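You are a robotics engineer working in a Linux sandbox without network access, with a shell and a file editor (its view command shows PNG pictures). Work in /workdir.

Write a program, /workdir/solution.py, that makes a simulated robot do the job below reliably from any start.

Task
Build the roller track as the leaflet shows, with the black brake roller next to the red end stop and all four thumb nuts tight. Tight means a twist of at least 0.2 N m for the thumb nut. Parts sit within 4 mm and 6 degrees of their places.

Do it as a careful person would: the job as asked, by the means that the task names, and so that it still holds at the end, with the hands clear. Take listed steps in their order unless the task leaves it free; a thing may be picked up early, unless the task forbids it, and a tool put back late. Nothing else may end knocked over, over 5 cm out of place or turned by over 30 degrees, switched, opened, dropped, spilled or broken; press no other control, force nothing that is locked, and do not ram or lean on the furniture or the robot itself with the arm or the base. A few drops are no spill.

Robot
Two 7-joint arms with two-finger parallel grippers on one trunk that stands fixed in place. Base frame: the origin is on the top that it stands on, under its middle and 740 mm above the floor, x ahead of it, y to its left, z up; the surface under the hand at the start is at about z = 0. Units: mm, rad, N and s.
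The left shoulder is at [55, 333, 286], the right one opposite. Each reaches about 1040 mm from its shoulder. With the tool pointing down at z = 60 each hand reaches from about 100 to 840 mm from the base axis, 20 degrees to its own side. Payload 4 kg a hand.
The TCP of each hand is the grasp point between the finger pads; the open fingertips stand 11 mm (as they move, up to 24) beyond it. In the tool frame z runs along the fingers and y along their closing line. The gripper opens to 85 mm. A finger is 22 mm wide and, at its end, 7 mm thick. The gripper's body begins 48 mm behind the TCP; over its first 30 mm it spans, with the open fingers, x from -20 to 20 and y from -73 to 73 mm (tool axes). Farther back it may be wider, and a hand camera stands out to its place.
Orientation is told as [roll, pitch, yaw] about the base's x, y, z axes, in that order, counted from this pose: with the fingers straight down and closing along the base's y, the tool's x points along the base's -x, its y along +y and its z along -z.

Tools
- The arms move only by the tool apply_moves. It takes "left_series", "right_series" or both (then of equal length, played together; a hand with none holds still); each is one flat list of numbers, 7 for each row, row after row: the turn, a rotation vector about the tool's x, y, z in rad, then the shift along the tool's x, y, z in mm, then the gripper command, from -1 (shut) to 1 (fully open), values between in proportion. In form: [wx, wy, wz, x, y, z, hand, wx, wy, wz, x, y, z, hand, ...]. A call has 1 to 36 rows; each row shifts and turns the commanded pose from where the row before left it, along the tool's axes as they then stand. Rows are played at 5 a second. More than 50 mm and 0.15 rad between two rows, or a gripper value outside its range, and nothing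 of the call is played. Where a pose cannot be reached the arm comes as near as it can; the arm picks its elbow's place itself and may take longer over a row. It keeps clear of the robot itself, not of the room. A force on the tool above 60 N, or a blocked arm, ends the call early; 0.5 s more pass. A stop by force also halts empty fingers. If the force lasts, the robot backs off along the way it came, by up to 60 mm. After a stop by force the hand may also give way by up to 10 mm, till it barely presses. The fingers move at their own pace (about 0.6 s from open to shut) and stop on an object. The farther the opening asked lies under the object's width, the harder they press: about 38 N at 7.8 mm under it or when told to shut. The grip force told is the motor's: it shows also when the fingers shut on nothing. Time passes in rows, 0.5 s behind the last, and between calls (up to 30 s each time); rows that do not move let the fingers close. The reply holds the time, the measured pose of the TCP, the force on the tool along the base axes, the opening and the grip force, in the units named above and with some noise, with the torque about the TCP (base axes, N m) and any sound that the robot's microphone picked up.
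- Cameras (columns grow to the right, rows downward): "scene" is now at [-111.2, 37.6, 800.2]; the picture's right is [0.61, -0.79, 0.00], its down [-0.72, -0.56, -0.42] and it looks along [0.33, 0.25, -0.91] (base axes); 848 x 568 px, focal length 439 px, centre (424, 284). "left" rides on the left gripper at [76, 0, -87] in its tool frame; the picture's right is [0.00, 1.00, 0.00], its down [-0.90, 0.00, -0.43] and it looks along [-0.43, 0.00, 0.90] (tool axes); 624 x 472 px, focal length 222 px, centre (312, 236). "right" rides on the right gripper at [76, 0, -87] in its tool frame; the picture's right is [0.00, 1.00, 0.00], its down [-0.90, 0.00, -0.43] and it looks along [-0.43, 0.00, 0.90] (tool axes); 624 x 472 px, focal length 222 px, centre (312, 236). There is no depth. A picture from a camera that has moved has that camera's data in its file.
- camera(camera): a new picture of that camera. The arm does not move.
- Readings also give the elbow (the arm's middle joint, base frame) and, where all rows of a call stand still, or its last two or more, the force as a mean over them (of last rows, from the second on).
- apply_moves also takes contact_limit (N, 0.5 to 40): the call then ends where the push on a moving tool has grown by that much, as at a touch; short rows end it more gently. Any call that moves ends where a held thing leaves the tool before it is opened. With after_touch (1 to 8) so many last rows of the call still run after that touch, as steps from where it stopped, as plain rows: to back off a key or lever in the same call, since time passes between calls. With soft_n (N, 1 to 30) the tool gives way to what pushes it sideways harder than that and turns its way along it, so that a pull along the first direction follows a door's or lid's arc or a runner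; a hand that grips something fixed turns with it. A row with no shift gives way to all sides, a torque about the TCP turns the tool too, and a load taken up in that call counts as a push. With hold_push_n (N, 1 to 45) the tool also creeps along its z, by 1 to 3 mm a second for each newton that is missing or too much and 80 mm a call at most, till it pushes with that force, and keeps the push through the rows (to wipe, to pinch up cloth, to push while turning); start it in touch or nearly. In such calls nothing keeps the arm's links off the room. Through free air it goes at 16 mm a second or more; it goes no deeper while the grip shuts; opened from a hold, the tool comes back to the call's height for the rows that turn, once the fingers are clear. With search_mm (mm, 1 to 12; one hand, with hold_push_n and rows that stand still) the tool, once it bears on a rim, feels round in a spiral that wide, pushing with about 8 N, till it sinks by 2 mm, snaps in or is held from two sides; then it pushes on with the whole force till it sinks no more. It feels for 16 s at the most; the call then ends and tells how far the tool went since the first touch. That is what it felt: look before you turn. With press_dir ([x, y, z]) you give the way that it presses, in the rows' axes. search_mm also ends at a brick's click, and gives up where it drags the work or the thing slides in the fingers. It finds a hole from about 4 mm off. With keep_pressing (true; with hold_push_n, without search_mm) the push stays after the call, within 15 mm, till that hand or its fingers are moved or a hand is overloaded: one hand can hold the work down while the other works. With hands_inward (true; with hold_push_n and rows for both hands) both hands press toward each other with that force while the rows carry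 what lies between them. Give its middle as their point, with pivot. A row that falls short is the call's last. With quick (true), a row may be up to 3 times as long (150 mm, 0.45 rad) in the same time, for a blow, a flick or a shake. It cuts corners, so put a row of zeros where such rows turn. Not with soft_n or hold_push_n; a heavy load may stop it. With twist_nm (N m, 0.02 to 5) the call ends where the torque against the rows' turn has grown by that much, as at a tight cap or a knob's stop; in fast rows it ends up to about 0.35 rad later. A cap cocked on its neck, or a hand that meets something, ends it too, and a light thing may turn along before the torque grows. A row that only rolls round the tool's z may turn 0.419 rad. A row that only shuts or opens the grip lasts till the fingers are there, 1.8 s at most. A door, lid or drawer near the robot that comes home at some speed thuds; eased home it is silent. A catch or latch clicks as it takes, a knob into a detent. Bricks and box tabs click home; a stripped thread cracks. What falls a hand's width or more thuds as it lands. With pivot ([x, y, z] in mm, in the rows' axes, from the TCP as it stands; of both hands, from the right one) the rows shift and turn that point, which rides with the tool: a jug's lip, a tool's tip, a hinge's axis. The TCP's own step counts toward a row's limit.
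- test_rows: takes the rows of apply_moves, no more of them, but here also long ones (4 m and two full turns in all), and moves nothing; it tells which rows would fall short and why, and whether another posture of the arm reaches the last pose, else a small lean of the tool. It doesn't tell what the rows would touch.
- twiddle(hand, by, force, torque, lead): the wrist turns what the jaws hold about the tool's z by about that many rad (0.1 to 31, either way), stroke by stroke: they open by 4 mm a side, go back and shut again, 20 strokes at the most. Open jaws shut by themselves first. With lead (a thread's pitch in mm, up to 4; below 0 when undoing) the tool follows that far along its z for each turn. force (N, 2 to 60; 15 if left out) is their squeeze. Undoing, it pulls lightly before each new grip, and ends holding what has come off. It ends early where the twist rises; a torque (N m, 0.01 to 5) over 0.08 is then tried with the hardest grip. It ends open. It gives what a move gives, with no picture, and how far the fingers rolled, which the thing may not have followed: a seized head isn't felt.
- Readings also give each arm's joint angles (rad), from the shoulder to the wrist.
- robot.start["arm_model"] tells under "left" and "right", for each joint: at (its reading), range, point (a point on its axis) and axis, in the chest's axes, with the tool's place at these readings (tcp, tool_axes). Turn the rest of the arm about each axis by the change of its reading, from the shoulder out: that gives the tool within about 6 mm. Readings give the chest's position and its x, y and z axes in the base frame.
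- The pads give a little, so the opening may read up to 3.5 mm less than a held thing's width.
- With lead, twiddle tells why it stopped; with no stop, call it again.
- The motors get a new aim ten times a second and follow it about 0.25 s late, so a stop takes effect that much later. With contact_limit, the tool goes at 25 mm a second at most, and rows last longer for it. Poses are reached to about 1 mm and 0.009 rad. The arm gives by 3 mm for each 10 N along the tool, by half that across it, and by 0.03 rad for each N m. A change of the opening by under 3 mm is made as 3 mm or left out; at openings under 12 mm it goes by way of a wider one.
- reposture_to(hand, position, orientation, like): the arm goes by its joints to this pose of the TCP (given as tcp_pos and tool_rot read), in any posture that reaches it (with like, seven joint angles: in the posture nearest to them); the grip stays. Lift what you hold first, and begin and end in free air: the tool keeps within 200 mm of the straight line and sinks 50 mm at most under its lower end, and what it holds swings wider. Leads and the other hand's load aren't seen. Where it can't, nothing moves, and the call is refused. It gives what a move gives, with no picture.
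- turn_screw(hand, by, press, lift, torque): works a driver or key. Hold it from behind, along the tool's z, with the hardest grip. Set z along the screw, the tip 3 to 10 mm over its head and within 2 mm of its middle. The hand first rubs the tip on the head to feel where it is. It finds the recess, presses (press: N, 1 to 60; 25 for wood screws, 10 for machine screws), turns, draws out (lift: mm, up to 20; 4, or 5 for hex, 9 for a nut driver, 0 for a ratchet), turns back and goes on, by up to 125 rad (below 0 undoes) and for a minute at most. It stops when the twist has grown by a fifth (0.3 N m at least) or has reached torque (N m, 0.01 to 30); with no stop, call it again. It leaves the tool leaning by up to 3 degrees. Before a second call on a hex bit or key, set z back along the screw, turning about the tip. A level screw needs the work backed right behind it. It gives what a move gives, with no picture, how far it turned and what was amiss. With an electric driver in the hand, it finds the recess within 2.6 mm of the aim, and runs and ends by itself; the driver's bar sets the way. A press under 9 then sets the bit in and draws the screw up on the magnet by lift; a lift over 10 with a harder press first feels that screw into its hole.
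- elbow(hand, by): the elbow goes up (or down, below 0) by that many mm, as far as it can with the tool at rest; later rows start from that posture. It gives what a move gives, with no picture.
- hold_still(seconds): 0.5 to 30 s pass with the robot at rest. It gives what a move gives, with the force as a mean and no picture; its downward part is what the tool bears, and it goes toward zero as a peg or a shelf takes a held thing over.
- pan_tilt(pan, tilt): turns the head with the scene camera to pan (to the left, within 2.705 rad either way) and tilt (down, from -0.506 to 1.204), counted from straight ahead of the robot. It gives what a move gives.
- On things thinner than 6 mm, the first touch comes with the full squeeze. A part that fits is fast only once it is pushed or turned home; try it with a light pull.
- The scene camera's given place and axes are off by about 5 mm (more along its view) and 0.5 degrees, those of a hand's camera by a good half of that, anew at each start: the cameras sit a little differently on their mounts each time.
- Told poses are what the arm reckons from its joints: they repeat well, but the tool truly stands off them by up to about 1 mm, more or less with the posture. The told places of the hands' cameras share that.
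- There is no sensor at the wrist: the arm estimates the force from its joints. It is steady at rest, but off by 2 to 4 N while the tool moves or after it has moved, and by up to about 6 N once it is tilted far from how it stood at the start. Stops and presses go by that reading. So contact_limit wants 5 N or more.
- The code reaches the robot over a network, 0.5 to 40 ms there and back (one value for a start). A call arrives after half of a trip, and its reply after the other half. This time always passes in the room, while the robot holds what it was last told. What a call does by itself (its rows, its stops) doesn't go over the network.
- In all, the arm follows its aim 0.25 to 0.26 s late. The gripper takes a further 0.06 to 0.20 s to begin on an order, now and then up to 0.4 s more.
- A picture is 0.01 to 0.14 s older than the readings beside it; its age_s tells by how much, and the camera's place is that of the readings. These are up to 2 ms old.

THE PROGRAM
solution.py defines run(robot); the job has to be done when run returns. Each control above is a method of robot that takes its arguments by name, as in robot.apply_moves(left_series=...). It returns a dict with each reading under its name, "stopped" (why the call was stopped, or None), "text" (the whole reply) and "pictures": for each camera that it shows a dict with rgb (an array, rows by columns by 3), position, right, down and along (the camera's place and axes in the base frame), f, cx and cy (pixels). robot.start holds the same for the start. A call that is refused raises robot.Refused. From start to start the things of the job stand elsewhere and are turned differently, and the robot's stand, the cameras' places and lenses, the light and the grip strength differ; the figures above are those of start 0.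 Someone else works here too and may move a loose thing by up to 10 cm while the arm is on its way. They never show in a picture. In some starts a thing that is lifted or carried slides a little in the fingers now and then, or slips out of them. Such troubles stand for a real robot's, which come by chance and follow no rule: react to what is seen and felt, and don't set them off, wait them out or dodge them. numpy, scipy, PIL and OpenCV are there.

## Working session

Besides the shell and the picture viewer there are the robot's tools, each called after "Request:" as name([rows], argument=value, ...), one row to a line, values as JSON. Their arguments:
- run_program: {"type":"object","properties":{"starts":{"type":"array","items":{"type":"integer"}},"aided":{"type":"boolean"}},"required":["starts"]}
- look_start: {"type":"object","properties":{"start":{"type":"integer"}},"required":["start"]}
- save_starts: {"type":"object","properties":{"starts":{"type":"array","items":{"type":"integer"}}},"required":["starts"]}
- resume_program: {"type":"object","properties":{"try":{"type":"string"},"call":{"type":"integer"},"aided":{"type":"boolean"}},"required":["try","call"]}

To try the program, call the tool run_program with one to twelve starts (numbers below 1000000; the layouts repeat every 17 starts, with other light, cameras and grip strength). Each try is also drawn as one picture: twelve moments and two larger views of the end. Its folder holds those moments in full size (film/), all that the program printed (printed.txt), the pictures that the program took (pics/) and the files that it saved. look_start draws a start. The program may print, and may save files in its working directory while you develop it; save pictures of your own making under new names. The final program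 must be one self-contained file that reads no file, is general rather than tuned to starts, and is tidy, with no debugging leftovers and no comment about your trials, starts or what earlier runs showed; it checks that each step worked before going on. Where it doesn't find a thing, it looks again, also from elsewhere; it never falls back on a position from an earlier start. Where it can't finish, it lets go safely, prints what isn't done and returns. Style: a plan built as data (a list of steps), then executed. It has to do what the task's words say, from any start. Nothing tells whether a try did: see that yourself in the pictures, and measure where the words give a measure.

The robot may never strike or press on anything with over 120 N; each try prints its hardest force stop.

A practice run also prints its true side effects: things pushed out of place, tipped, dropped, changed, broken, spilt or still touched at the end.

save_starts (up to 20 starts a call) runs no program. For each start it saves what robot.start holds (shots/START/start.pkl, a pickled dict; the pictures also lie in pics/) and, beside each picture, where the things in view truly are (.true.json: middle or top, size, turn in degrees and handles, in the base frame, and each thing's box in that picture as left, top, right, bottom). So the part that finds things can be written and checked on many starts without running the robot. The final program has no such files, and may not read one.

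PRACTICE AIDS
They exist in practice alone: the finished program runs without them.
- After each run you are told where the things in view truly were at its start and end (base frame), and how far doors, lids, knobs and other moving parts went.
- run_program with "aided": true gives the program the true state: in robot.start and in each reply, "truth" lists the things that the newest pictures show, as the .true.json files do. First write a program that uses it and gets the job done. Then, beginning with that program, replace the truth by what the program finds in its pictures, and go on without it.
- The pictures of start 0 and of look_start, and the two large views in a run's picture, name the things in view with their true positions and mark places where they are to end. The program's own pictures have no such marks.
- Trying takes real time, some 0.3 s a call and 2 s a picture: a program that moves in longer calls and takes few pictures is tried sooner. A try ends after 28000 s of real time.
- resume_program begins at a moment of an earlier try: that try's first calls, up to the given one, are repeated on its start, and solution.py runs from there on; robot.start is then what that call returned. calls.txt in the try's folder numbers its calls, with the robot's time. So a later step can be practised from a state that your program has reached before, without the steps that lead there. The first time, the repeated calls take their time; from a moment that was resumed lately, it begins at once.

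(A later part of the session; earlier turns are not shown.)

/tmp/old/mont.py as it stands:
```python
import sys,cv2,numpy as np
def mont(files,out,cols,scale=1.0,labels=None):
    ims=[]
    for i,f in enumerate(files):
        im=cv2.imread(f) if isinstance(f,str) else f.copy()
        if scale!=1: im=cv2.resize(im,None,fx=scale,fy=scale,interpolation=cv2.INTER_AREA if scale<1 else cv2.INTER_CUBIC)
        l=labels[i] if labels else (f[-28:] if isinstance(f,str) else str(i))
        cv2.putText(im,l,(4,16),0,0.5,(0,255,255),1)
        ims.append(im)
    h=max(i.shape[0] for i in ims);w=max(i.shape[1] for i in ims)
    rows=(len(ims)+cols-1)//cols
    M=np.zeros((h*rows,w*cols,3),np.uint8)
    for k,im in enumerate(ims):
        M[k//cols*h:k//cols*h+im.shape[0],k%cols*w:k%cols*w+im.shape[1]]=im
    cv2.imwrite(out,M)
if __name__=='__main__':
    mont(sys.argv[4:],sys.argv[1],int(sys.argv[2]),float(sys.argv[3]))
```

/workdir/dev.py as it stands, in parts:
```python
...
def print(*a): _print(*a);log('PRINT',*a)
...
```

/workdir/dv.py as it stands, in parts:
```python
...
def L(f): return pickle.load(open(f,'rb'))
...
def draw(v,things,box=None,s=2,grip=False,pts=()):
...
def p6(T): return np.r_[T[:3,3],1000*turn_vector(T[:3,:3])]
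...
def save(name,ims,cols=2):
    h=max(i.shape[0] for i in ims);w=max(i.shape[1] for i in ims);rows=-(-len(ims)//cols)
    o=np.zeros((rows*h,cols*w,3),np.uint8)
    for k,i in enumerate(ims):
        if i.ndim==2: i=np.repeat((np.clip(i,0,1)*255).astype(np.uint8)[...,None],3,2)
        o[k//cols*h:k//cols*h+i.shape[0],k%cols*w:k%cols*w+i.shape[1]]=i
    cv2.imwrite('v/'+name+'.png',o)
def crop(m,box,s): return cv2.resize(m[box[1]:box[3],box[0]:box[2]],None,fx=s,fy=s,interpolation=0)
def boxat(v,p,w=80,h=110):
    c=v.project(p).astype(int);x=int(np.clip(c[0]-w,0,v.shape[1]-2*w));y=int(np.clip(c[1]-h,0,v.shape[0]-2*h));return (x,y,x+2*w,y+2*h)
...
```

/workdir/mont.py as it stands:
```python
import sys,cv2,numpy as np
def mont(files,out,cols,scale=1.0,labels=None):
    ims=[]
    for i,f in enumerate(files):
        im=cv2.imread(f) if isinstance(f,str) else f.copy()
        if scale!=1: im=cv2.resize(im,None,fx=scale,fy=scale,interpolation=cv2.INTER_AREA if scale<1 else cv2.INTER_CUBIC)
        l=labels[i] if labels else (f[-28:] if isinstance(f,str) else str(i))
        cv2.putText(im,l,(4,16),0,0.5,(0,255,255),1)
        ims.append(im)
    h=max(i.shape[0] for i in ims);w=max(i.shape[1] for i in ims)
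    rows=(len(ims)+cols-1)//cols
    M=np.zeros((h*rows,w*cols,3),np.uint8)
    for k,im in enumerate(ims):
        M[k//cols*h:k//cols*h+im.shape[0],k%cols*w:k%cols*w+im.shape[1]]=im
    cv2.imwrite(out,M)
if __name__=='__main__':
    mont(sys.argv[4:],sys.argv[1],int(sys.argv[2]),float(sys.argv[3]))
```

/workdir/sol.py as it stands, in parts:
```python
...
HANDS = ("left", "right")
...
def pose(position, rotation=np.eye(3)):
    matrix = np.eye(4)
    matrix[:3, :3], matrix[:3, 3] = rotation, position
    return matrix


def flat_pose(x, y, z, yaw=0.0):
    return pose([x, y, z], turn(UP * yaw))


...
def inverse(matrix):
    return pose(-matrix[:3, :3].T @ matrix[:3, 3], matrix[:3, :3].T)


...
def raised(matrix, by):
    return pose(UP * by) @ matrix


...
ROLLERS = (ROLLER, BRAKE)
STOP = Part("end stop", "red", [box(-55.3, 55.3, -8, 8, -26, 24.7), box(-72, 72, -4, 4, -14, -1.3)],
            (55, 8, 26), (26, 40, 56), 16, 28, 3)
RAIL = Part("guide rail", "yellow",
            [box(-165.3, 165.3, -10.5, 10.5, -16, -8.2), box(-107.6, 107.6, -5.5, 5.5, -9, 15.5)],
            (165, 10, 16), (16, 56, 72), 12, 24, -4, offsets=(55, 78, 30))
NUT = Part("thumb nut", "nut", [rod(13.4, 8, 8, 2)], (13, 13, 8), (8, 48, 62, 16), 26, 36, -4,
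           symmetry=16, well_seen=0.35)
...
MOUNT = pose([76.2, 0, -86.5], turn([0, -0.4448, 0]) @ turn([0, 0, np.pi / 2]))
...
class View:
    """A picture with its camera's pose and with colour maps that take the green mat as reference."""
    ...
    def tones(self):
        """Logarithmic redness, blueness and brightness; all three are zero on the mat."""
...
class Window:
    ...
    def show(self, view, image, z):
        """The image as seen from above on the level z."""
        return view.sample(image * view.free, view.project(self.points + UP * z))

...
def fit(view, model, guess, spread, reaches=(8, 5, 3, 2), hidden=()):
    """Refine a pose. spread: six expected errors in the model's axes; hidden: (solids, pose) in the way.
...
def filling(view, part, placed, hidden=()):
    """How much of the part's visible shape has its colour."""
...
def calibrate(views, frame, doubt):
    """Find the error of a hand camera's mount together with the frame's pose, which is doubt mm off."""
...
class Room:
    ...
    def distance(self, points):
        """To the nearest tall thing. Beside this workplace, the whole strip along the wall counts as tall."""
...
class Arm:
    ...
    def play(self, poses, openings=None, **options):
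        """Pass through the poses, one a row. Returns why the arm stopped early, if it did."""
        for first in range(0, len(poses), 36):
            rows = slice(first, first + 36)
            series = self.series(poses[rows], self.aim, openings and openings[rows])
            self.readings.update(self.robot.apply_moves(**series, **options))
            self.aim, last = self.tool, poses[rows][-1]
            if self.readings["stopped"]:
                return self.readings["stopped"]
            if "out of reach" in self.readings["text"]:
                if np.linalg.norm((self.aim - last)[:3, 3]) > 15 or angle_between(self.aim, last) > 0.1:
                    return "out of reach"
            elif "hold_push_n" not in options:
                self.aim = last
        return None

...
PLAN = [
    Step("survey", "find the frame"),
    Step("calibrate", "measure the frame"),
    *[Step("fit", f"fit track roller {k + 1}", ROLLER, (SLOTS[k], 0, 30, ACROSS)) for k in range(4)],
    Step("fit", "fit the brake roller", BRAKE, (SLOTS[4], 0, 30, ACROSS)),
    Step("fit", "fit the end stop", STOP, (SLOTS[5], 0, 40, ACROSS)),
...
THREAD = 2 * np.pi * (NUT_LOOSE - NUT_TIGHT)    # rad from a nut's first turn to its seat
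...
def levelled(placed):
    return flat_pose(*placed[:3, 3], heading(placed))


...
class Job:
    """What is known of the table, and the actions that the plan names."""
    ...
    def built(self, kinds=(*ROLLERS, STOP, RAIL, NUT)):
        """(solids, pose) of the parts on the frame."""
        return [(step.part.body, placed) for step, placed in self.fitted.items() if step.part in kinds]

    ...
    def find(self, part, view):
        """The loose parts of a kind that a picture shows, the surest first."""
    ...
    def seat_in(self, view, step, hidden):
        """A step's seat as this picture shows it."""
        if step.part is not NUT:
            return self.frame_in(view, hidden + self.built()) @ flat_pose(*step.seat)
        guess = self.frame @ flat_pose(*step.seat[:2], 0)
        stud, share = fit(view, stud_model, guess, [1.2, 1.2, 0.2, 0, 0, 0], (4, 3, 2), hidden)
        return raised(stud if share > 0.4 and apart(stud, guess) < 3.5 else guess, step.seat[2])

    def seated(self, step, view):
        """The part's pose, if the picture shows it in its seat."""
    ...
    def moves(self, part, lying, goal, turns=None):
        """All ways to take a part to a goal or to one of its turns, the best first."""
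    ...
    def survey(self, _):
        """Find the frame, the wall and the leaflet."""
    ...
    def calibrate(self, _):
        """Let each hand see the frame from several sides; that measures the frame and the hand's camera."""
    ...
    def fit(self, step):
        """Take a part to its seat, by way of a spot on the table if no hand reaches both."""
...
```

```bash
cd /workdir && awk '$2>700 && $2<1400 {k=$4; if(k==p){n++} else {if(p!="")printf "%s@%s(#%s)x%d ", p,t,c,n; p=k;n=1;t=$2;c=$1}} END{print p,n}' runs/066_start1026/calls.txt | sed 's/apply_moves/mv/g; s/camera/cam/g' | fold -w 200 | head -40
```

```text
mv@701.8(#403)x87 cam@874.1(#490)x1 test_rows@877.0(#491)x2 mv@881.2(#493)x1 cam@881.2(#494)x1 mv@882.5(#495)x1 cam@882.5(#496)x1 mv@883.9(#497)x1 cam@886.3(#498)x1 test_rows@887.3(#499)x1 mv@889.2(#5
00)x1 cam@889.2(#501)x1 mv@890.6(#502)x1 cam@890.6(#503)x1 mv@891.9(#504)x2 cam@898.2(#506)x1 test_rows@899.0(#507)x2 mv@905.4(#509)x1 cam@905.4(#510)x1 mv@906.7(#511)x1 cam@906.8(#512)x1 mv@908.2(#51
3)x3 cam@921.5(#516)x1 mv@925.0(#517)x1 cam@925.0(#518)x1 mv@935.2(#519)x1 cam@935.3(#520)x1 mv@942.2(#521)x1 test_rows@942.3(#522)x2 mv@950.0(#524)x1 cam@950.1(#525)x1 mv@951.6(#526)x1 cam@951.6(#527
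)x1 mv@952.9(#528)x3 cam@963.2(#531)x1 mv@965.6(#532)x1 cam@965.6(#533)x1 mv@972.5(#534)x1 cam@972.5(#535)x1 mv@979.0(#536)x1 cam@979.0(#537)x1 mv@985.3(#538)x1 cam@985.3(#539)x1 mv@992.6(#540)x1 cam@
992.6(#541)x1 mv@997.1(#542)x1 cam@997.1(#543)x1 test_rows@998.0(#544)x1 mv@1000.9(#545)x8 cam@1012.0(#553)x1 test_rows@1013.2(#554)x1 mv@1014.6(#555)x8 cam@1025.3(#563)x1 test_rows@1025.7(#564)x1 mv@
1027.1(#565)x8 cam@1037.8(#573)x1 test_rows@1038.7(#574)x1 mv@1041.5(#575)x8 cam@1052.6(#583)x1 mv@1060.0(#584)x1 test_rows@1060.0(#585)x1 mv@1066.8(#586)x8 cam@1077.9(#594)x1 mv@1079.8(#595)x2 cam@10
80.8(#597)x2 mv@1088.5(#599)x1 cam@1088.5(#600)x1 mv@1097.2(#601)x2 cam@1101.0(#603)x1 mv@1104.9(#604)x1 cam@1104.9(#605)x1 mv@1114.8(#606)x1 cam@1114.8(#607)x1 mv@1122.0(#608)x1 test_rows@1122.0(#609
)x2 mv@1131.0(#611)x1 cam@1131.0(#612)x1 mv@1133.1(#613)x1 cam@1133.1(#614)x1 mv@1134.5(#615)x3 cam@1144.4(#618)x1 mv@1146.7(#619)x1 cam@1146.7(#620)x1 mv@1153.5(#621)x1 cam@1153.5(#622)x1 mv@1160.3(#
623)x1 cam@1160.3(#624)x1 mv@1166.3(#625)x1 cam@1166.3(#626)x1 mv@1174.0(#627)x1 cam@1174.1(#628)x1 mv@1178.2(#629)x1 cam@1178.3(#630)x1 test_rows@1179.3(#631)x1 mv@1182.2(#632)x8 cam@1193.0(#640)x1 t
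est_rows@1194.0(#641)x1 mv@1195.3(#642)x8 cam@1206.1(#650)x1 test_rows@1207.1(#651)x1 mv@1208.5(#652)x8 cam@1219.2(#660)x1 test_rows@1219.6(#661)x1 mv@1222.4(#662)x8 cam@1233.5(#670)x1 mv@1240.2(#671)
x2 reposture_to@1248.5(#673)x1 mv@1250.6(#674)x1 test_rows@1250.6(#675)x1 mv@1257.6(#676)x9 cam@1269.9(#685)x1 mv@1272.0(#686)x2 cam@1273.1(#688)x2 mv@1279.7(#690)x1 cam@1279.7(#691)x1 test_rows@1280.
4(#692)x2 mv@1286.7(#694)x1 cam@1286.7(#695)x1 mv@1288.1(#696)x1 cam@1288.1(#697)x1 mv@1289.6(#698)x3 cam@1301.4(#701)x1 mv@1305.6(#702)x1 cam@1305.6(#703)x1 mv@1315.6(#704)x1 cam@1315.6(#705)x1 mv@13
23.2(#706)x1 test_rows@1323.2(#707)x2 mv@1331.8(#709)x1 cam@1331.8(#710)x1 mv@1333.9(#711)x1 cam@1333.9(#712)x1 mv@1335.4(#713)x1 test_rows@1335.9(#714)x2 mv@1338.7(#716)x4 cam@1342.5(#720)x1 mv@1345.
3(#721)x1 cam@1345.3(#722)x1 mv@1349.5(#723)x3 cam@1352.6(#726)x1 test_rows@1353.1(#727)x1 mv@1354.6(#728)x1 cam@1354.6(#729)x1 mv@1356.0(#730)x1 cam@1356.0(#731)x1 mv@1358.1(#732)x1 test_rows@1359.3(
#733)x1 mv@1360.3(#734)x4 cam@1363.9(#738)x1 mv@1367.7(#739)x1 cam@1367.7(#740)x1 mv@1368.6(#741)x5 cam@1374.1(#746)x1 mv@1381.1(#747)x2 cam@1385.9(#749)x1 mv 8
```

```bash
cd /workdir && cat > t28.py <<'EOF'
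from dv import *
import sys,sol
from multiprocessing import Pool
def job(n):
    class R:
        start=L(f'shots/{n}/start.pkl')
    J=Job(R);J.survey(None);J.arm=J.arms[0];return J
def row(x):
    out=[]
    for y in YS:
        P=flat_pose(x,y,8)
        if J.room.distance(P[None,:3,3])[0]<13: out.append(' ');continue
        m=J.moves(NUT,P,spot)
        out.append('#' if not m else '.' if m[0].cost<2 else 'o' if m[0].cost<3 else 'O')
    return ''.join(out)
n=int(sys.argv[1]);J=job(n);print(p6(J.frame),p6(J.room.wall),J.room.posts)
spot=flat_pose(300,0,8)
YS=np.arange(480,-481,-8.)
cv2.setNumThreads(1)
with Pool(4) as p:
    XS=np.arange(200,-121,-10.)
    for x,r in zip(XS,p.map(row,XS)): print(f'{x:5.0f}',r)
EOF
time python3 t28.py 6
```

```text
[  304.    464.      0.      0.      0.  -1570.8] [724. 464.   0.   0.   0.   0.] [[  60.   329.9   52. ]
 [  60.  -330.1   52. ]
 [  10.     0.    55. ]]
  200 oOOOOOOOOOOOOOOOOOOo.................................................................................ooooooooooooooooOOOO
  190 ....ooooooooooooooooooooo.........................................................................ooooooooooooooooooooooo
  180 .....oooooooooooooooooooo......................................................................oooooooooooooooooooooooooo
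  170 .....ooooooooooooooooooooooo...................................................................oooooooooooooooooOOOOOOooo
  160 ....oooooOOOoooooooooooooooooo................................................................oooooooooooooooOOOOOOOOOOOO
  150 ...oooooOOOOOoOOOOooooooooooooo...............................................................ooooooooooooOOOOOOOOOOOOOOO
  140 ..ooooo###OOOOOOOOOOOOooooooooooo............................................................oooooooooOOOOOOOOO###OOOOOOO
  130 .ooooo###OOOO###OOOOOOOOOooooooooo..........................................................oooooOOOOOOOO###OOOO###OOOOOO
  120 .oooo####O######      OOOOooooooooo........................................................ooooOOOO      ######O####OOOOO
  110 ooooo#########          OOOOooooooo.......................................................ooooOOO          #########OOOOO
  100 oooo#########             OOooooooo....................ooooooooo.........................ooooOO             #########OOOO
   90 oooo########              OOOoooooo..................ooooooOOOooooo......................ooooOO              ########OOOO
   80 oooo########               OOOooooo.................oooOOOOOOOOOOoooo...................ooooOO               #########OOO
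   70 ooo########                #OOoooooo..............ooooOO#       #OOooo.................oooooO#                ########OOO
   60 ooo########                #OOoooooo.............oooOOO           OOooo................ooooOO#                ########OOO
   50 ooo########                #Ooooooo............ooooOO#             #OOooo.............oooooOO#                ########OOO
   40 oooo########               OOoooo.o............oooOO#               #OOooo............ooooooOO               #########OOO
   30 oooo########              OOooooo.............oooO##                 ##Ooo...........oooooooOOO              ########OOOO
   20 oooo#########             OOoooo..............oooO##                 ##Oooo...........oooooooOO             #########OOOO
   10 ooooo#########          OOOooooo..............oooO##                 ##Oooo...........oooooooOOOO          #########OOOOO
    0 ooooo####O######      OOOOooooo................ooo#O                 O#Oooo..........ooooooooooOOOO      ######O####OOOOO
  -10 .ooooo###OOOO###OOOOOOOOoooooooo................ooOO                 OOooo...........oooooooooooOOOOOOOOO###OOOO###OOOOOO
  -20 .oooooo###OOOOOOOOOooooooooooooo................oooOO               OOooo.............oooooooooooooOOOOOOOOOOOO###OOOOOOO
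  -30 .oooooooOOOOooooooooooooooooooo..................oooO#             #OOoo...............oooooooooooooOOOOOOOOOOOOOOOOOOOOO
  -40 ..oooooooOOooooooooooooooooooo....................ooooO           OOOooo................oooooooooooooooOOOOOOOOOOOOOOOOOO
  -50 ..ooooooooooooooooooooooooooo......................oooOO#       #OOOooo..................ooooooooooooooOOOOOOOOOOOOOOOOOO
  -60 ...oooooooooooooooooooooooo.........................oooOOOOOOOOOOOOoooo...................ooooooooooooOOOOOOOOOOOOOOOOOOO
  -70 ....ooooooooooooooooooooo............................oooooOOOOOOOOoooo....................ooooooooooOOOOOOOOOOOOOOOOOOOOO
  -80 oooooooooooooooooooo..................................ooooooOOOooooo.....................oooooooooooOOOOOOOOOOOOOOOOOOOOO
  -90 .oooooooooooooooooo....................................oooooooooooooo...................ooooooooooooooooOOOOOOOOOOOOOOOOO
 -100 oooooooooooooooooooooo.o.o................................oooooooooo....................oooooooooooooooooooOOOOOOOOOOOOOO
 -110 .ooooooooooooooooooooooooo................................oooooooo......................oooooooooooooooooooOOOOOOOOOOOOOO
 -120 oooooooooooooooooooooooooooooo..............................o...........................ooooooooooooooooooOOOOOOOOOOOOOOO
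real	0m37.370s
user	1m11.129s
sys	0m0.162s
```

```bash
cd /workdir && P=runs/066_start1026/pics; python3 mont.py v/m1.png 2 1.0 $P/361_right.png $P/548_right.png $P/779_right.png $P/364_right.png
```

```text
(no output)
```

View /workdir/v/m1.png

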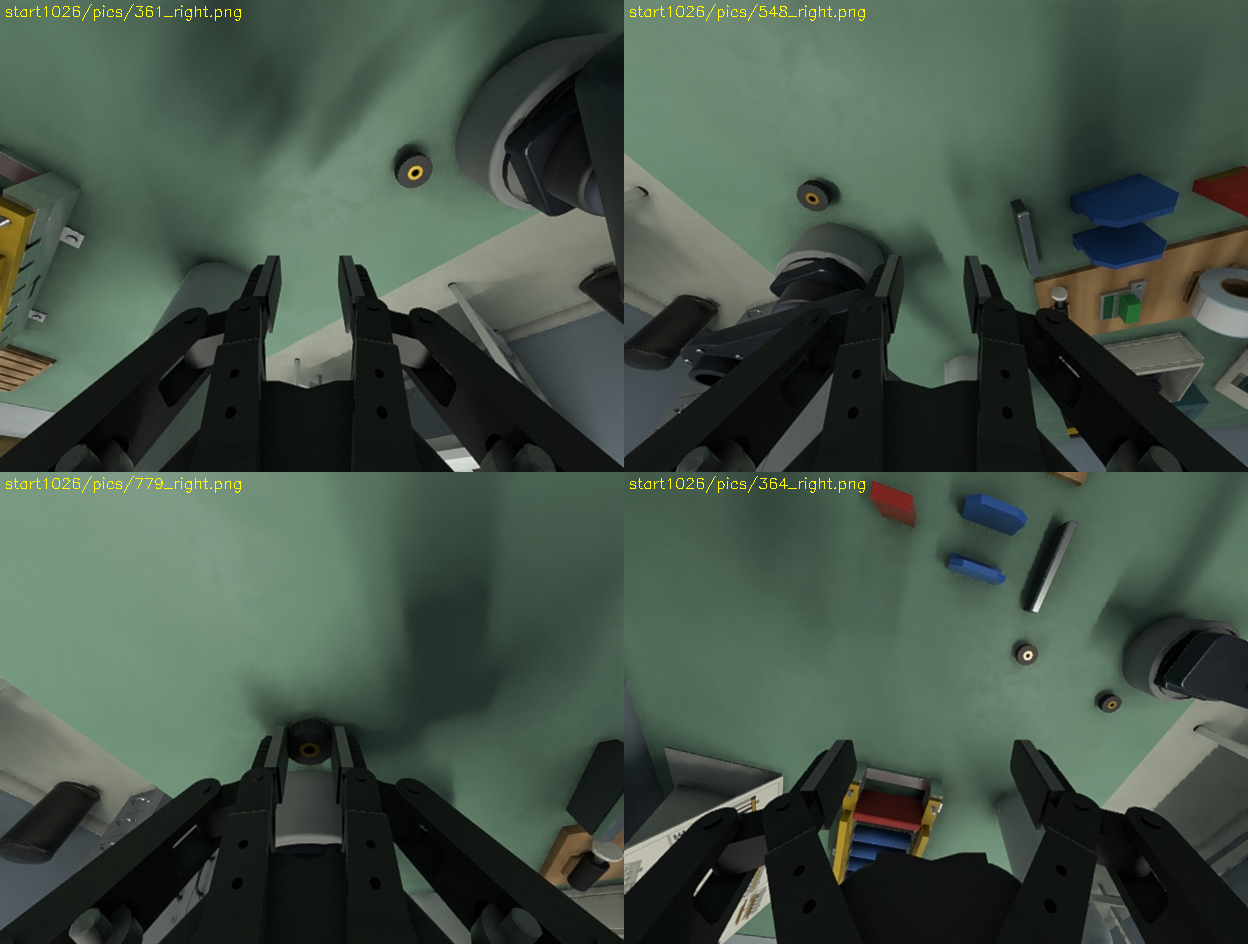

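```bash
cd /workdir && for s in 1025 1027 1030; do echo $s; ls runs/066_start$s/pics | grep png | sed 's/.png//' | tr '\n' ' '; echo; done
```

```text
1025
000_left 000_right 000_scene 004_right 006_right 009_right 011_right 015_left 018_left 020_left 023_left 027_left 032_left 035_left 044_left 047_left 053_left 056_left 064_left 068_left 079_left 081_left 090_left 093_left 100_left 103_left 110_left 113_left 119_left 121_left 128_left 129_scene 132_left 138_left 140_left 147_left 150_left 156_left 158_left 166_left 168_left 174_left 177_left 183_left 185_left 194_left 196_left 201_left 206_left 208_left 215_left 270_left 273_left 279_left 282_left 288_left 337_left 341_left 344_left 346_left 350_left 352_left 356_left 358_left 364_left 411_left 412_scene 414_left 417_left 419_left 425_left 427_left 433_left 438_right 564_right 567_right 569_right 575_right 577_right 585_right 587_right 664_right 666_right 669_left 
1027
000_left 000_right 000_scene 004_right 006_right 009_right 011_right 020_left 022_left 025_left 027_left 031_left 037_left 040_left 046_left 049_left 056_left 058_left 064_left 068_left 078_left 081_left 089_left 093_left 098_left 101_left 109_left 112_left 118_left 120_left 128_left 129_scene 132_left 138_left 142_left 146_left 149_left 156_left 159_left 169_right 174_right 177_right 179_right 186_right 188_right 197_right 200_right 206_right 208_right 220_right 222_right 227_right 232_right 234_right 243_right 245_right 249_right 252_right 255_right 257_right 263_right 267_right 278_right 280_right 284_right 290_right 293_right 298_right 300_right 392_right 395_right 402_right 405_right 407_right 413_right 415_right 424_right 427_left 478_left 481_left 484_left 491_left 493_left 499_left 501_left 579_left 582_left 584_left 589_left 591_left 597_left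 599_left 604_left 684_left 686_left 688_left 690_left 
1030
000_left 000_right 000_scene 004_right 006_right 009_right 011_right 015_left 018_left 020_left 023_left 027_left 035_left 037_left 046_left 049_left 059_left 061_left 069_left 072_left 079_left 081_left 092_left 096_left 104_left 106_left 113_left 117_left 123_left 126_left 132_left 133_scene 136_left 143_left 145_left 152_left 155_left 160_left 163_left 171_left 173_left 177_left 183_left 185_left 193_left 195_left 199_left 201_left 205_left 207_left 213_left 217_left 225_left 227_left 232_left 235_left 240_left 243_left 250_left 255_right 306_right 309_right 314_right 316_right 321_right 324_right 372_right 377_left 382_left 384_left 390_left 392_left 471_left 472_scene 474_left 476_left 478_left 480_left 482_left 484_left 486_left 491_right 497_right 499_right 505_right 507_right 587_right 589_right 591_right 
```

View /workdir/runs/066_start1025/film.png

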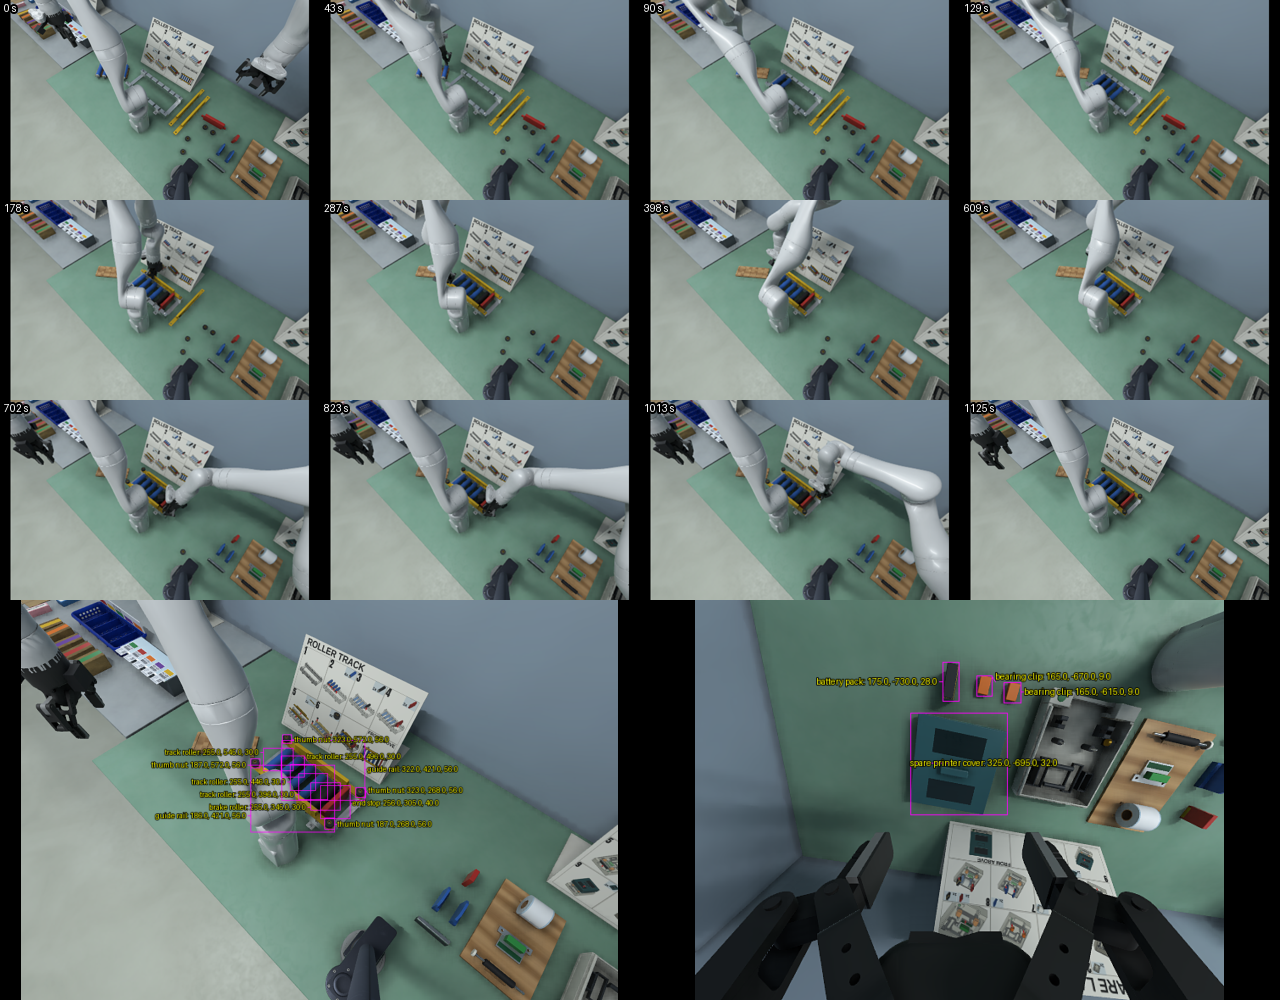

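```bash
cd /workdir && P=runs/066_start1025/pics; python3 mont.py v/m1.png 4 0.8 $P/273_left.png $P/282_left.png $P/288_left.png $P/337_left.png $P/341_left.png $P/344_left.png $P/346_left.png $P/350_left.png $P/352_left.png $P/356_left.png $P/364_left.png $P/411_left.png; P=runs/066_start1030/pics; Q=runs/066_start1027/pics; python3 mont.py v/m2.png 4 0.8 $P/185_left.png $P/193_left.png $P/195_left.png $P/199_left.png $P/205_left.png $P/213_left.png $P/217_left.png $P/225_left.png $Q/234_right.png $Q/243_right.png $Q/245_right.png $Q/249_right.png $Q/255_right.png $Q/263_right.png $Q/267_right.png $Q/278_right.png
```

```text
(no output)
```

View /workdir/v/m1.png

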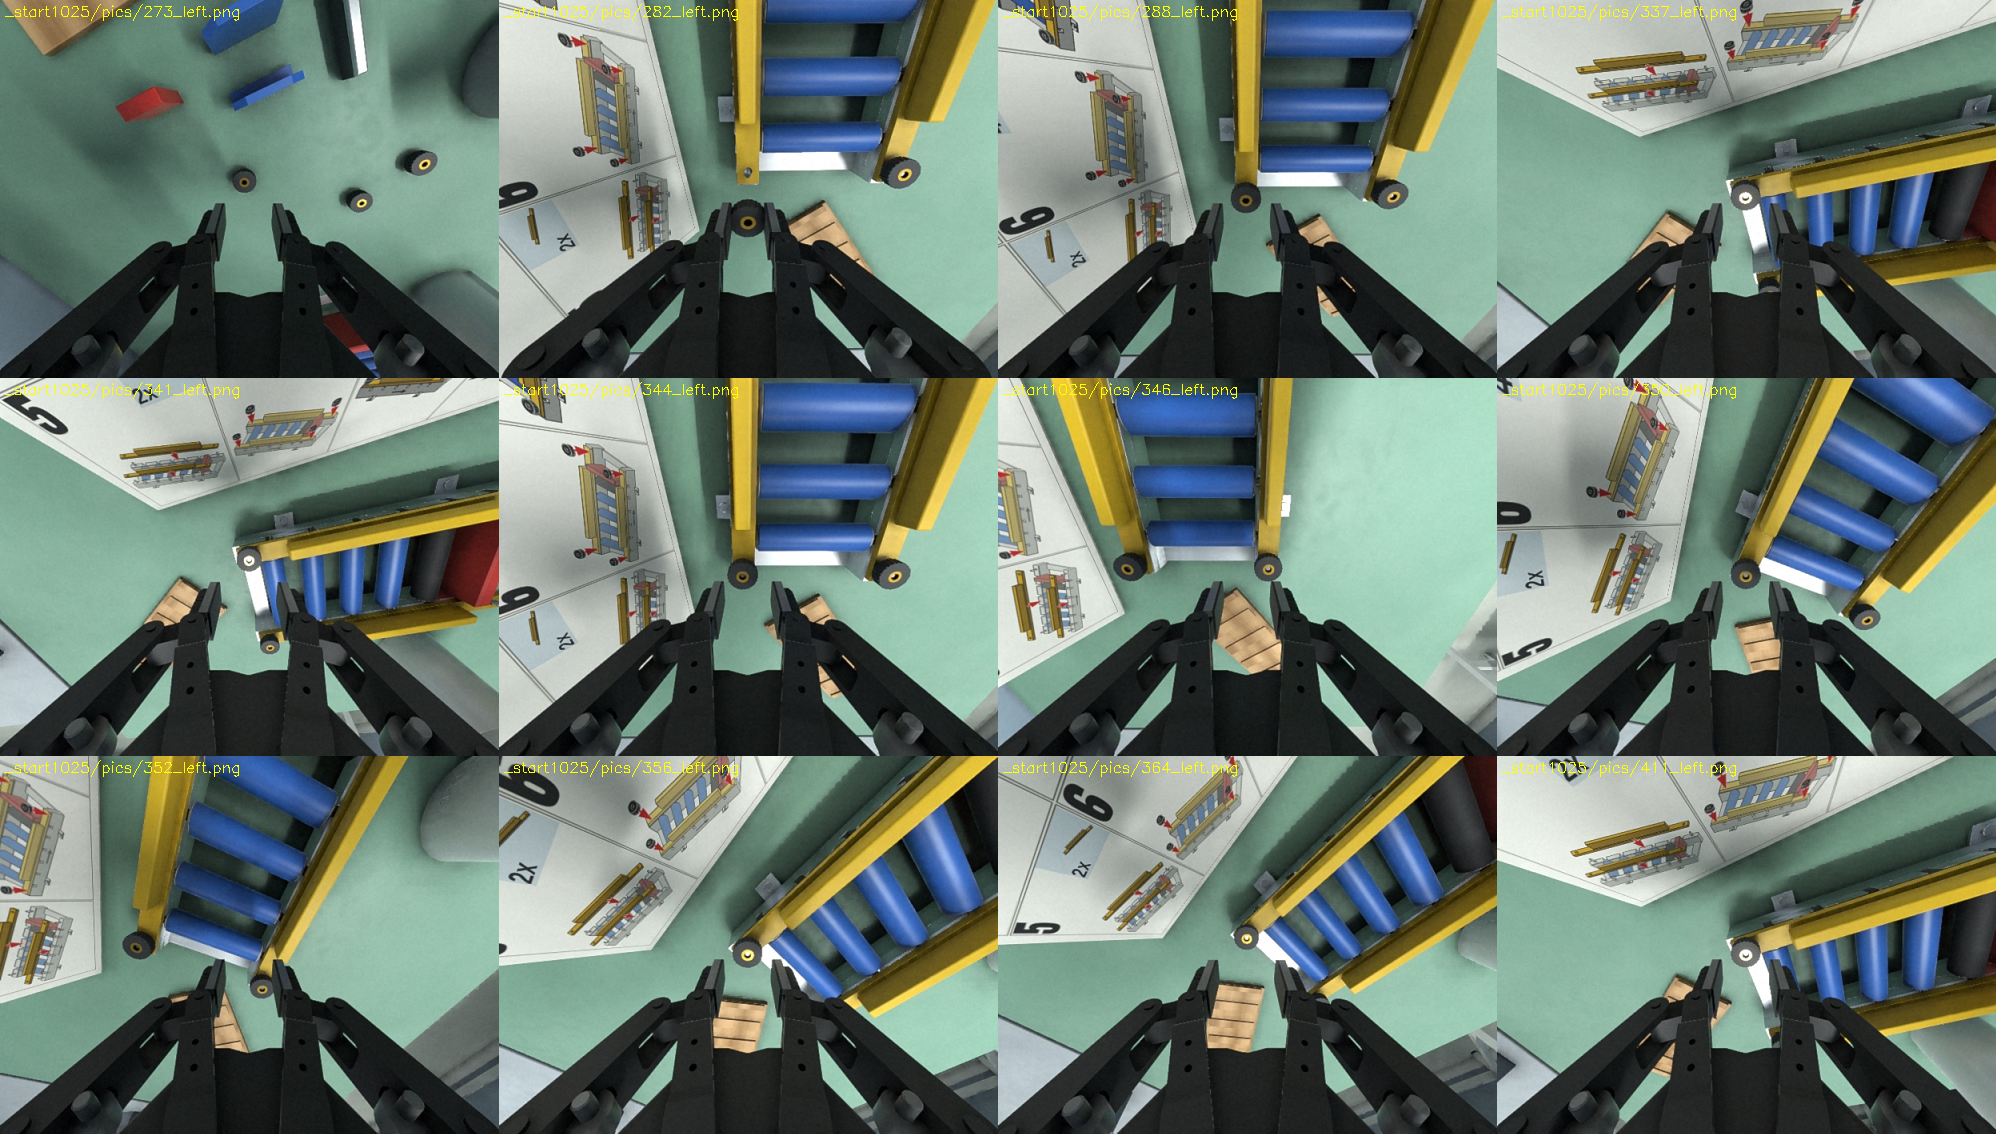

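View /workdir/v/m2.png

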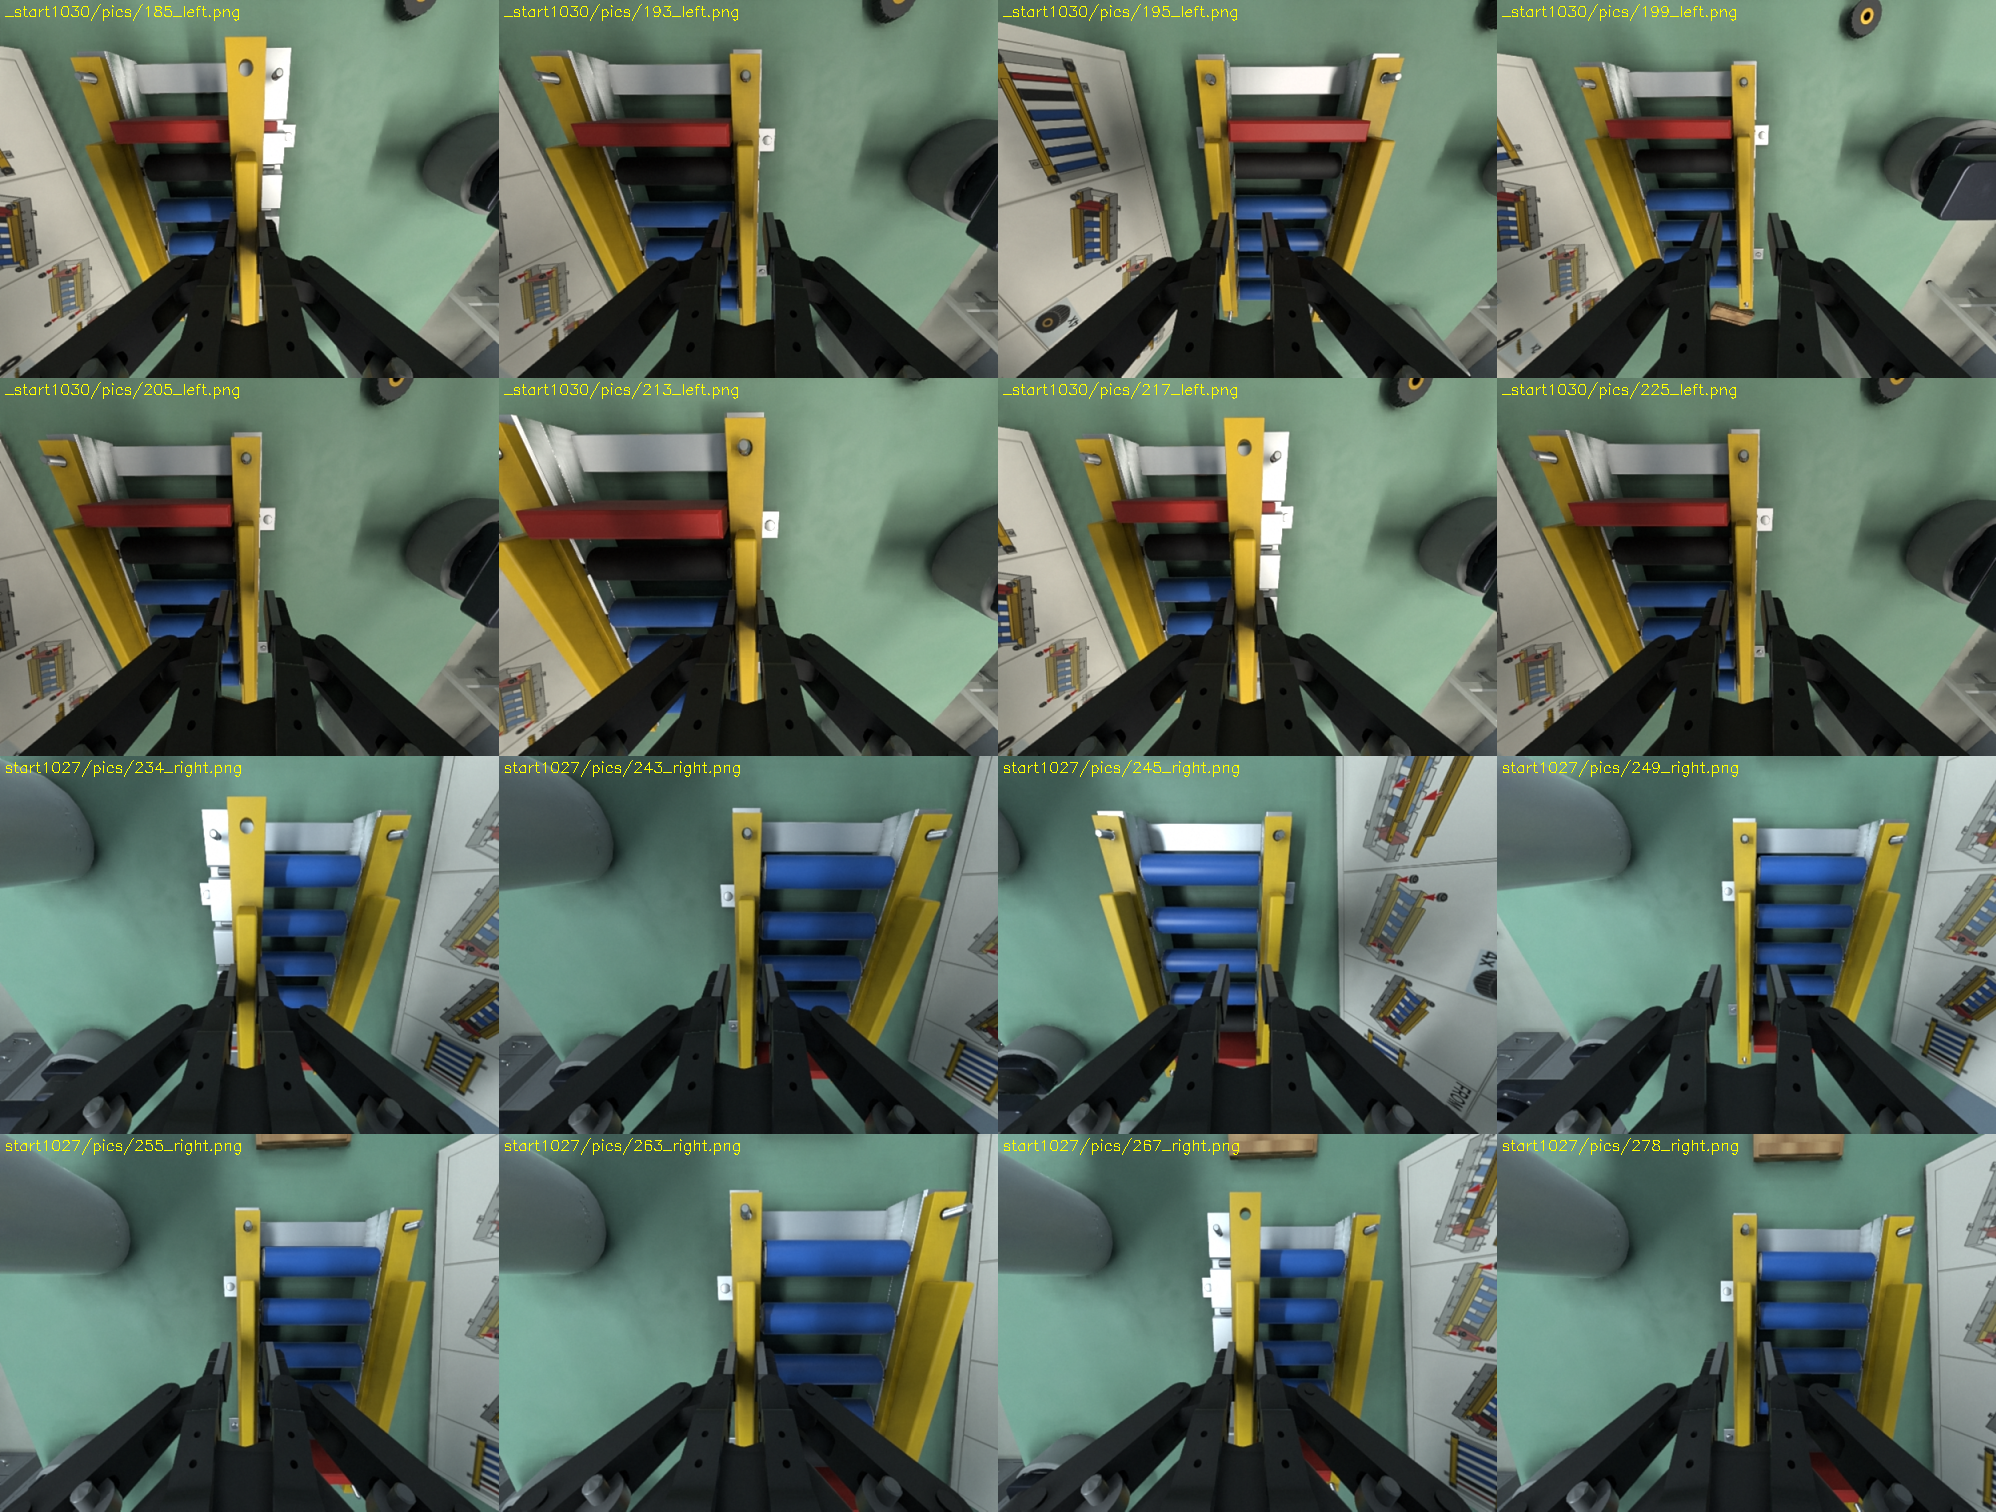

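```bash
cd /workdir && cat > fv.py <<'EOF'
"""offline views of a final (unrecorded) run"""
from dv import *
def PIC(run,n,h='*'):
    f=glob.glob(f'{run}/pics/{n:03d}_{h}.png')[0];h=f[:-4].split('_')[-1]
    c=json.load(open(f[:-4]+'.json'));c['rgb']=cv2.imread(f)[...,::-1];return h,c
def FV(run,n,width=36,mounts=None,h='*'):
    h,c=PIC(run,n,h)
    if h=='scene': return View(c)
    R=Rotation.from_matrix(np.stack([c[k] for k in('right','down','along')],1)).as_matrix()
    T=pose(c['position'],R)@inverse(MOUNT)
    return View(c,T[:3,3],width,mounts[h] if mounts else MOUNT)
def FJOB(run):
    n=int(run.split('start')[1])%17
    class R: start=L(f'shots/{n}/start.pkl')
    J=Job(R);J.survey(None)
    ns=sorted(int(os.path.basename(f).split('_')[0]) for f in glob.glob(run+'/pics/*.png'))[3:11]
    views={h:[FV(run,k,85) for k in ns if PIC(run,k)[0]==h] for h in HANDS};J.mounts={}
    frame,doubt=J.frame,20.
    for arm in sorted(J.arms,key=lambda arm:np.linalg.norm(arm.shoulder-frame[:3,3])):
        e,m,sh=max([calibrate(views[arm.name],frame@flat_pose(s,0,0),doubt) for s in((0,-9,9,-18,18) if doubt>1 else(0,))],key=lambda r:r[2])
        J.mounts[arm.name]=arm.mount=MOUNT@e;frame,doubt=levelled(m),.7
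    J.frame=frame;return J
def upto(J,k): J.fitted={s:J.frame@flat_pose(*s.seat) for s in PLAN[:k] if s.action=='fit'}
def verbose_seated(J,step,view):
    part=step.part
    hidden=J.built({RAIL:(*ROLLERS,STOP,NUT),NUT:()}.get(part,(RAIL,)))
    seat=raised(J.frame@flat_pose(*step.seat),-min(J.turned[step.seat],THREAD)/(2*np.pi)) if part is NUT else J.seat_in(view,step,[])
    rock=0.04 if view.beside else 0.004
    a,s=fit(view,part.model,seat,[1,0.7,2,0.001,rock,0.003],(4,3,2),hidden)
    b,o=fit(view,part.model,seat,[3,2,3,0.001,rock if part in(RAIL,NUT) else .04,0.02],hidden=hidden)
    return f'{s:.2f} {p6(inverse(seat)@a)} fill {filling(view,part,a,hidden):.2f} | {o:.2f} {p6(inverse(seat)@b)} -> {J.seated(step,view) is not None}'
EOF
cat > t29.py <<'EOF'
from fv import *
run='runs/066_start1030';J=FJOB(run);upto(J,9)
for a,b in((193,195),(205,207),(225,227)):
    v=FV(run,a,24,J.mounts);v.beside=[FV(run,b,24,J.mounts)];print(a,verbose_seated(J,PLAN[9],v))
run='runs/066_start1027';J=FJOB(run);upto(J,9)
for a,b in((243,245),(255,257),(278,280)):
    v=FV(run,a,24,J.mounts);v.beside=[FV(run,b,24,J.mounts)];print(a,verbose_seated(J,PLAN[9],v))
run='runs/066_start1025';J=FJOB(run);upto(J,13);J.turned[PLAN[13].seat]=50
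for a in(337,341,344,346,350,352,356,364,411):
    print(a,verbose_seated(J,PLAN[13],FV(run,a,36,J.mounts)))
EOF
python3 t29.py
```

```text
193 0.92 [ 1.03  1.65  3.99  0.03 24.72  2.04] fill 0.91 | 0.91 [ 1.07  1.69  4.07 -0.02 25.22  2.05] -> False
205 0.90 [ 1.07  1.73  4.12  0.04 24.95  1.63] fill 0.91 | 0.91 [ 1.09  1.77  4.23 -0.01 25.8   1.64] -> False
225 0.89 [ 0.8   1.12 -0.52  0.    0.1   3.55] fill 0.91 | 0.90 [ 0.8   1.12 -0.5  -0.01  0.25  3.79] -> True
243 0.92 [  0.43  -0.55   4.92   0.02 -21.72  -1.34] fill 0.92 | 0.92 [  0.45  -0.58   4.9    0.01 -21.52  -1.72] -> False
255 0.93 [  0.19  -0.81   4.16   0.03 -22.98  -1.04] fill 0.92 | 0.93 [  0.24  -0.85   4.16   0.03 -22.57  -1.49] -> False
278 0.92 [ 0.62 -0.88  0.75 -0.06  0.79  0.23] fill 0.91 | 0.92 [ 0.8  -0.94  0.6  -0.04  2.55 -0.24] -> True
337 0.36 [-0.38  0.36 -1.56 -0.    0.01  0.  ] fill 0.84 | 0.36 [-0.38  0.77 -1.02 -0.    0.03  0.04] -> False
341 0.29 [-0.47  0.52 -1.92 -0.   -0.03 -0.01] fill 0.85 | 0.29 [-0.56  1.12 -1.19 -0.    0.    0.08] -> False
344 0.80 [-0.09  1.17  0.27 -0.01 -0.14  0.  ] fill 0.83 | 0.79 [-0.32  1.29 -0.13 -0.   -0.11  0.07] -> True
346 0.81 [ 0.25  0.42  1.34 -0.02 -0.13 -0.  ] fill 0.80 | 0.81 [-0.12  0.99  0.66 -0.01 -0.19  0.07] -> True
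350 0.79 [-0.54  0.87 -0.6  -0.01 -0.13  0.  ] fill 0.87 | 0.79 [-0.54  0.99 -0.56  0.   -0.09  0.05] -> True
352 0.80 [ 0.43  0.86  1.24 -0.02 -0.24 -0.01] fill 0.82 | 0.80 [-0.28  1.41  0.32 -0.01 -0.26 -0.22] -> True
356 0.79 [-0.33  0.6  -1.   -0.01  0.04  0.01] fill 0.89 | 0.80 [-0.06  1.04 -0.26 -0.    0.02  0.  ] -> True
364 0.74 [-0.48  0.75 -1.24 -0.01 -0.05 -0.01] fill 0.88 | 0.74 [-0.36  1.14 -0.64 -0.   -0.02 -0.12] -> True
411 0.42 [-0.53  0.51 -1.75 -0.   -0.    0.  ] fill 0.87 | 0.41 [-0.42  1.1  -0.94 -0.    0.03  0.11] -> True
```

```bash
cd /workdir && cat > t30.py <<'EOF'
from fv import *
run='runs/066_start1025';J=FJOB(run);upto(J,12)
for t in(50,0):
  J.turned[PLAN[13].seat]=t
  for a,b in((344,346),(350,352),(337,346),(341,352),(411,346)):
    v=FV(run,a,36,J.mounts);v.beside=[FV(run,b,36,J.mounts)]
    print(t,a,verbose_seated(J,PLAN[13],v))
J.upset={NUT};J.attempt=1
for a,b in((337,None),(341,None),(344,346),(350,352)):
    v=FV(run,a,36,J.mounts);v.beside=[FV(run,b,36,J.mounts)] if b else []
    print(a,show(J.find(NUT,v)))
v=FV(run,337,36,J.mounts);P=J.frame@flat_pose(*PLAN[13].seat[:2],56);b=boxat(v,P[:3,3],45,45)
save('m1',[draw(v,[(NUT.solids,P)],b,5),crop(v.nut,b,5),crop(v.neutral,b,5),crop(v.brass,b,5),crop(v.tones[2]/2+.5,b,5),crop(v.mat,b,5)],3)
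EOF
python3 t30.py
```

```text
50 344 0.89 [ -0.03   1.16   0.45  -0.02 -14.48   0.01] fill 0.82 | 0.89 [ -0.09   1.28   0.34  -0.01 -14.63   0.1 ] -> True
50 350 0.89 [  0.13   1.21   0.68  -0.01 -18.    -0.  ] fill 0.84 | 0.89 [  0.15   1.25   0.69  -0.   -18.82  -0.25] -> True
50 337 0.66 [ -0.25   1.35   0.16  -0.01 -10.05   0.  ] fill 0.83 | 0.66 [-0.3   1.48  0.1  -0.01 -9.9   0.01] -> True
50 341 0.66 [ -0.29   1.43   0.17  -0.01 -14.27  -0.02] fill 0.83 | 0.66 [ -0.49   1.63  -0.08  -0.01 -13.    -0.6 ] -> True
50 411 0.68 [ -0.29   1.49  -0.01  -0.01 -11.76   0.  ] fill 0.84 | 0.68 [ -0.37   1.63  -0.09  -0.01 -11.66  -0.03] -> True
0 344 0.89 [  0.13   1.03  -5.24  -0.02 -18.27   0.01] fill 0.82 | 0.89 [ -0.04   1.23  -5.57  -0.01 -16.13   0.39] -> True
0 350 0.89 [  0.34   1.15  -5.02  -0.02 -21.53  -0.01] fill 0.84 | 0.89 [  0.24   1.24  -5.17  -0.   -20.83  -0.29] -> True
0 337 0.58 [  0.46   0.42  -4.53  -0.01 -14.15   0.  ] fill 0.80 | 0.66 [ -0.27   1.46  -5.84  -0.01 -11.14   0.07] -> True
0 341 0.57 [  0.99   0.64  -4.05  -0.02 -17.68  -0.02] fill 0.81 | 0.66 [ -0.42   1.62  -5.97  -0.   -14.67  -1.17] -> True
0 411 0.71 [ -0.16   1.38  -5.74  -0.01 -16.26   0.01] fill 0.84 | 0.68 [ -0.34   1.61  -6.04  -0.01 -12.82  -0.01] -> True
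337 0.42 [327. 571.  62.] -0
341 
344 0.89 [323. 572.  56.] -0
350 0.89 [323. 572.  56.] 0
```

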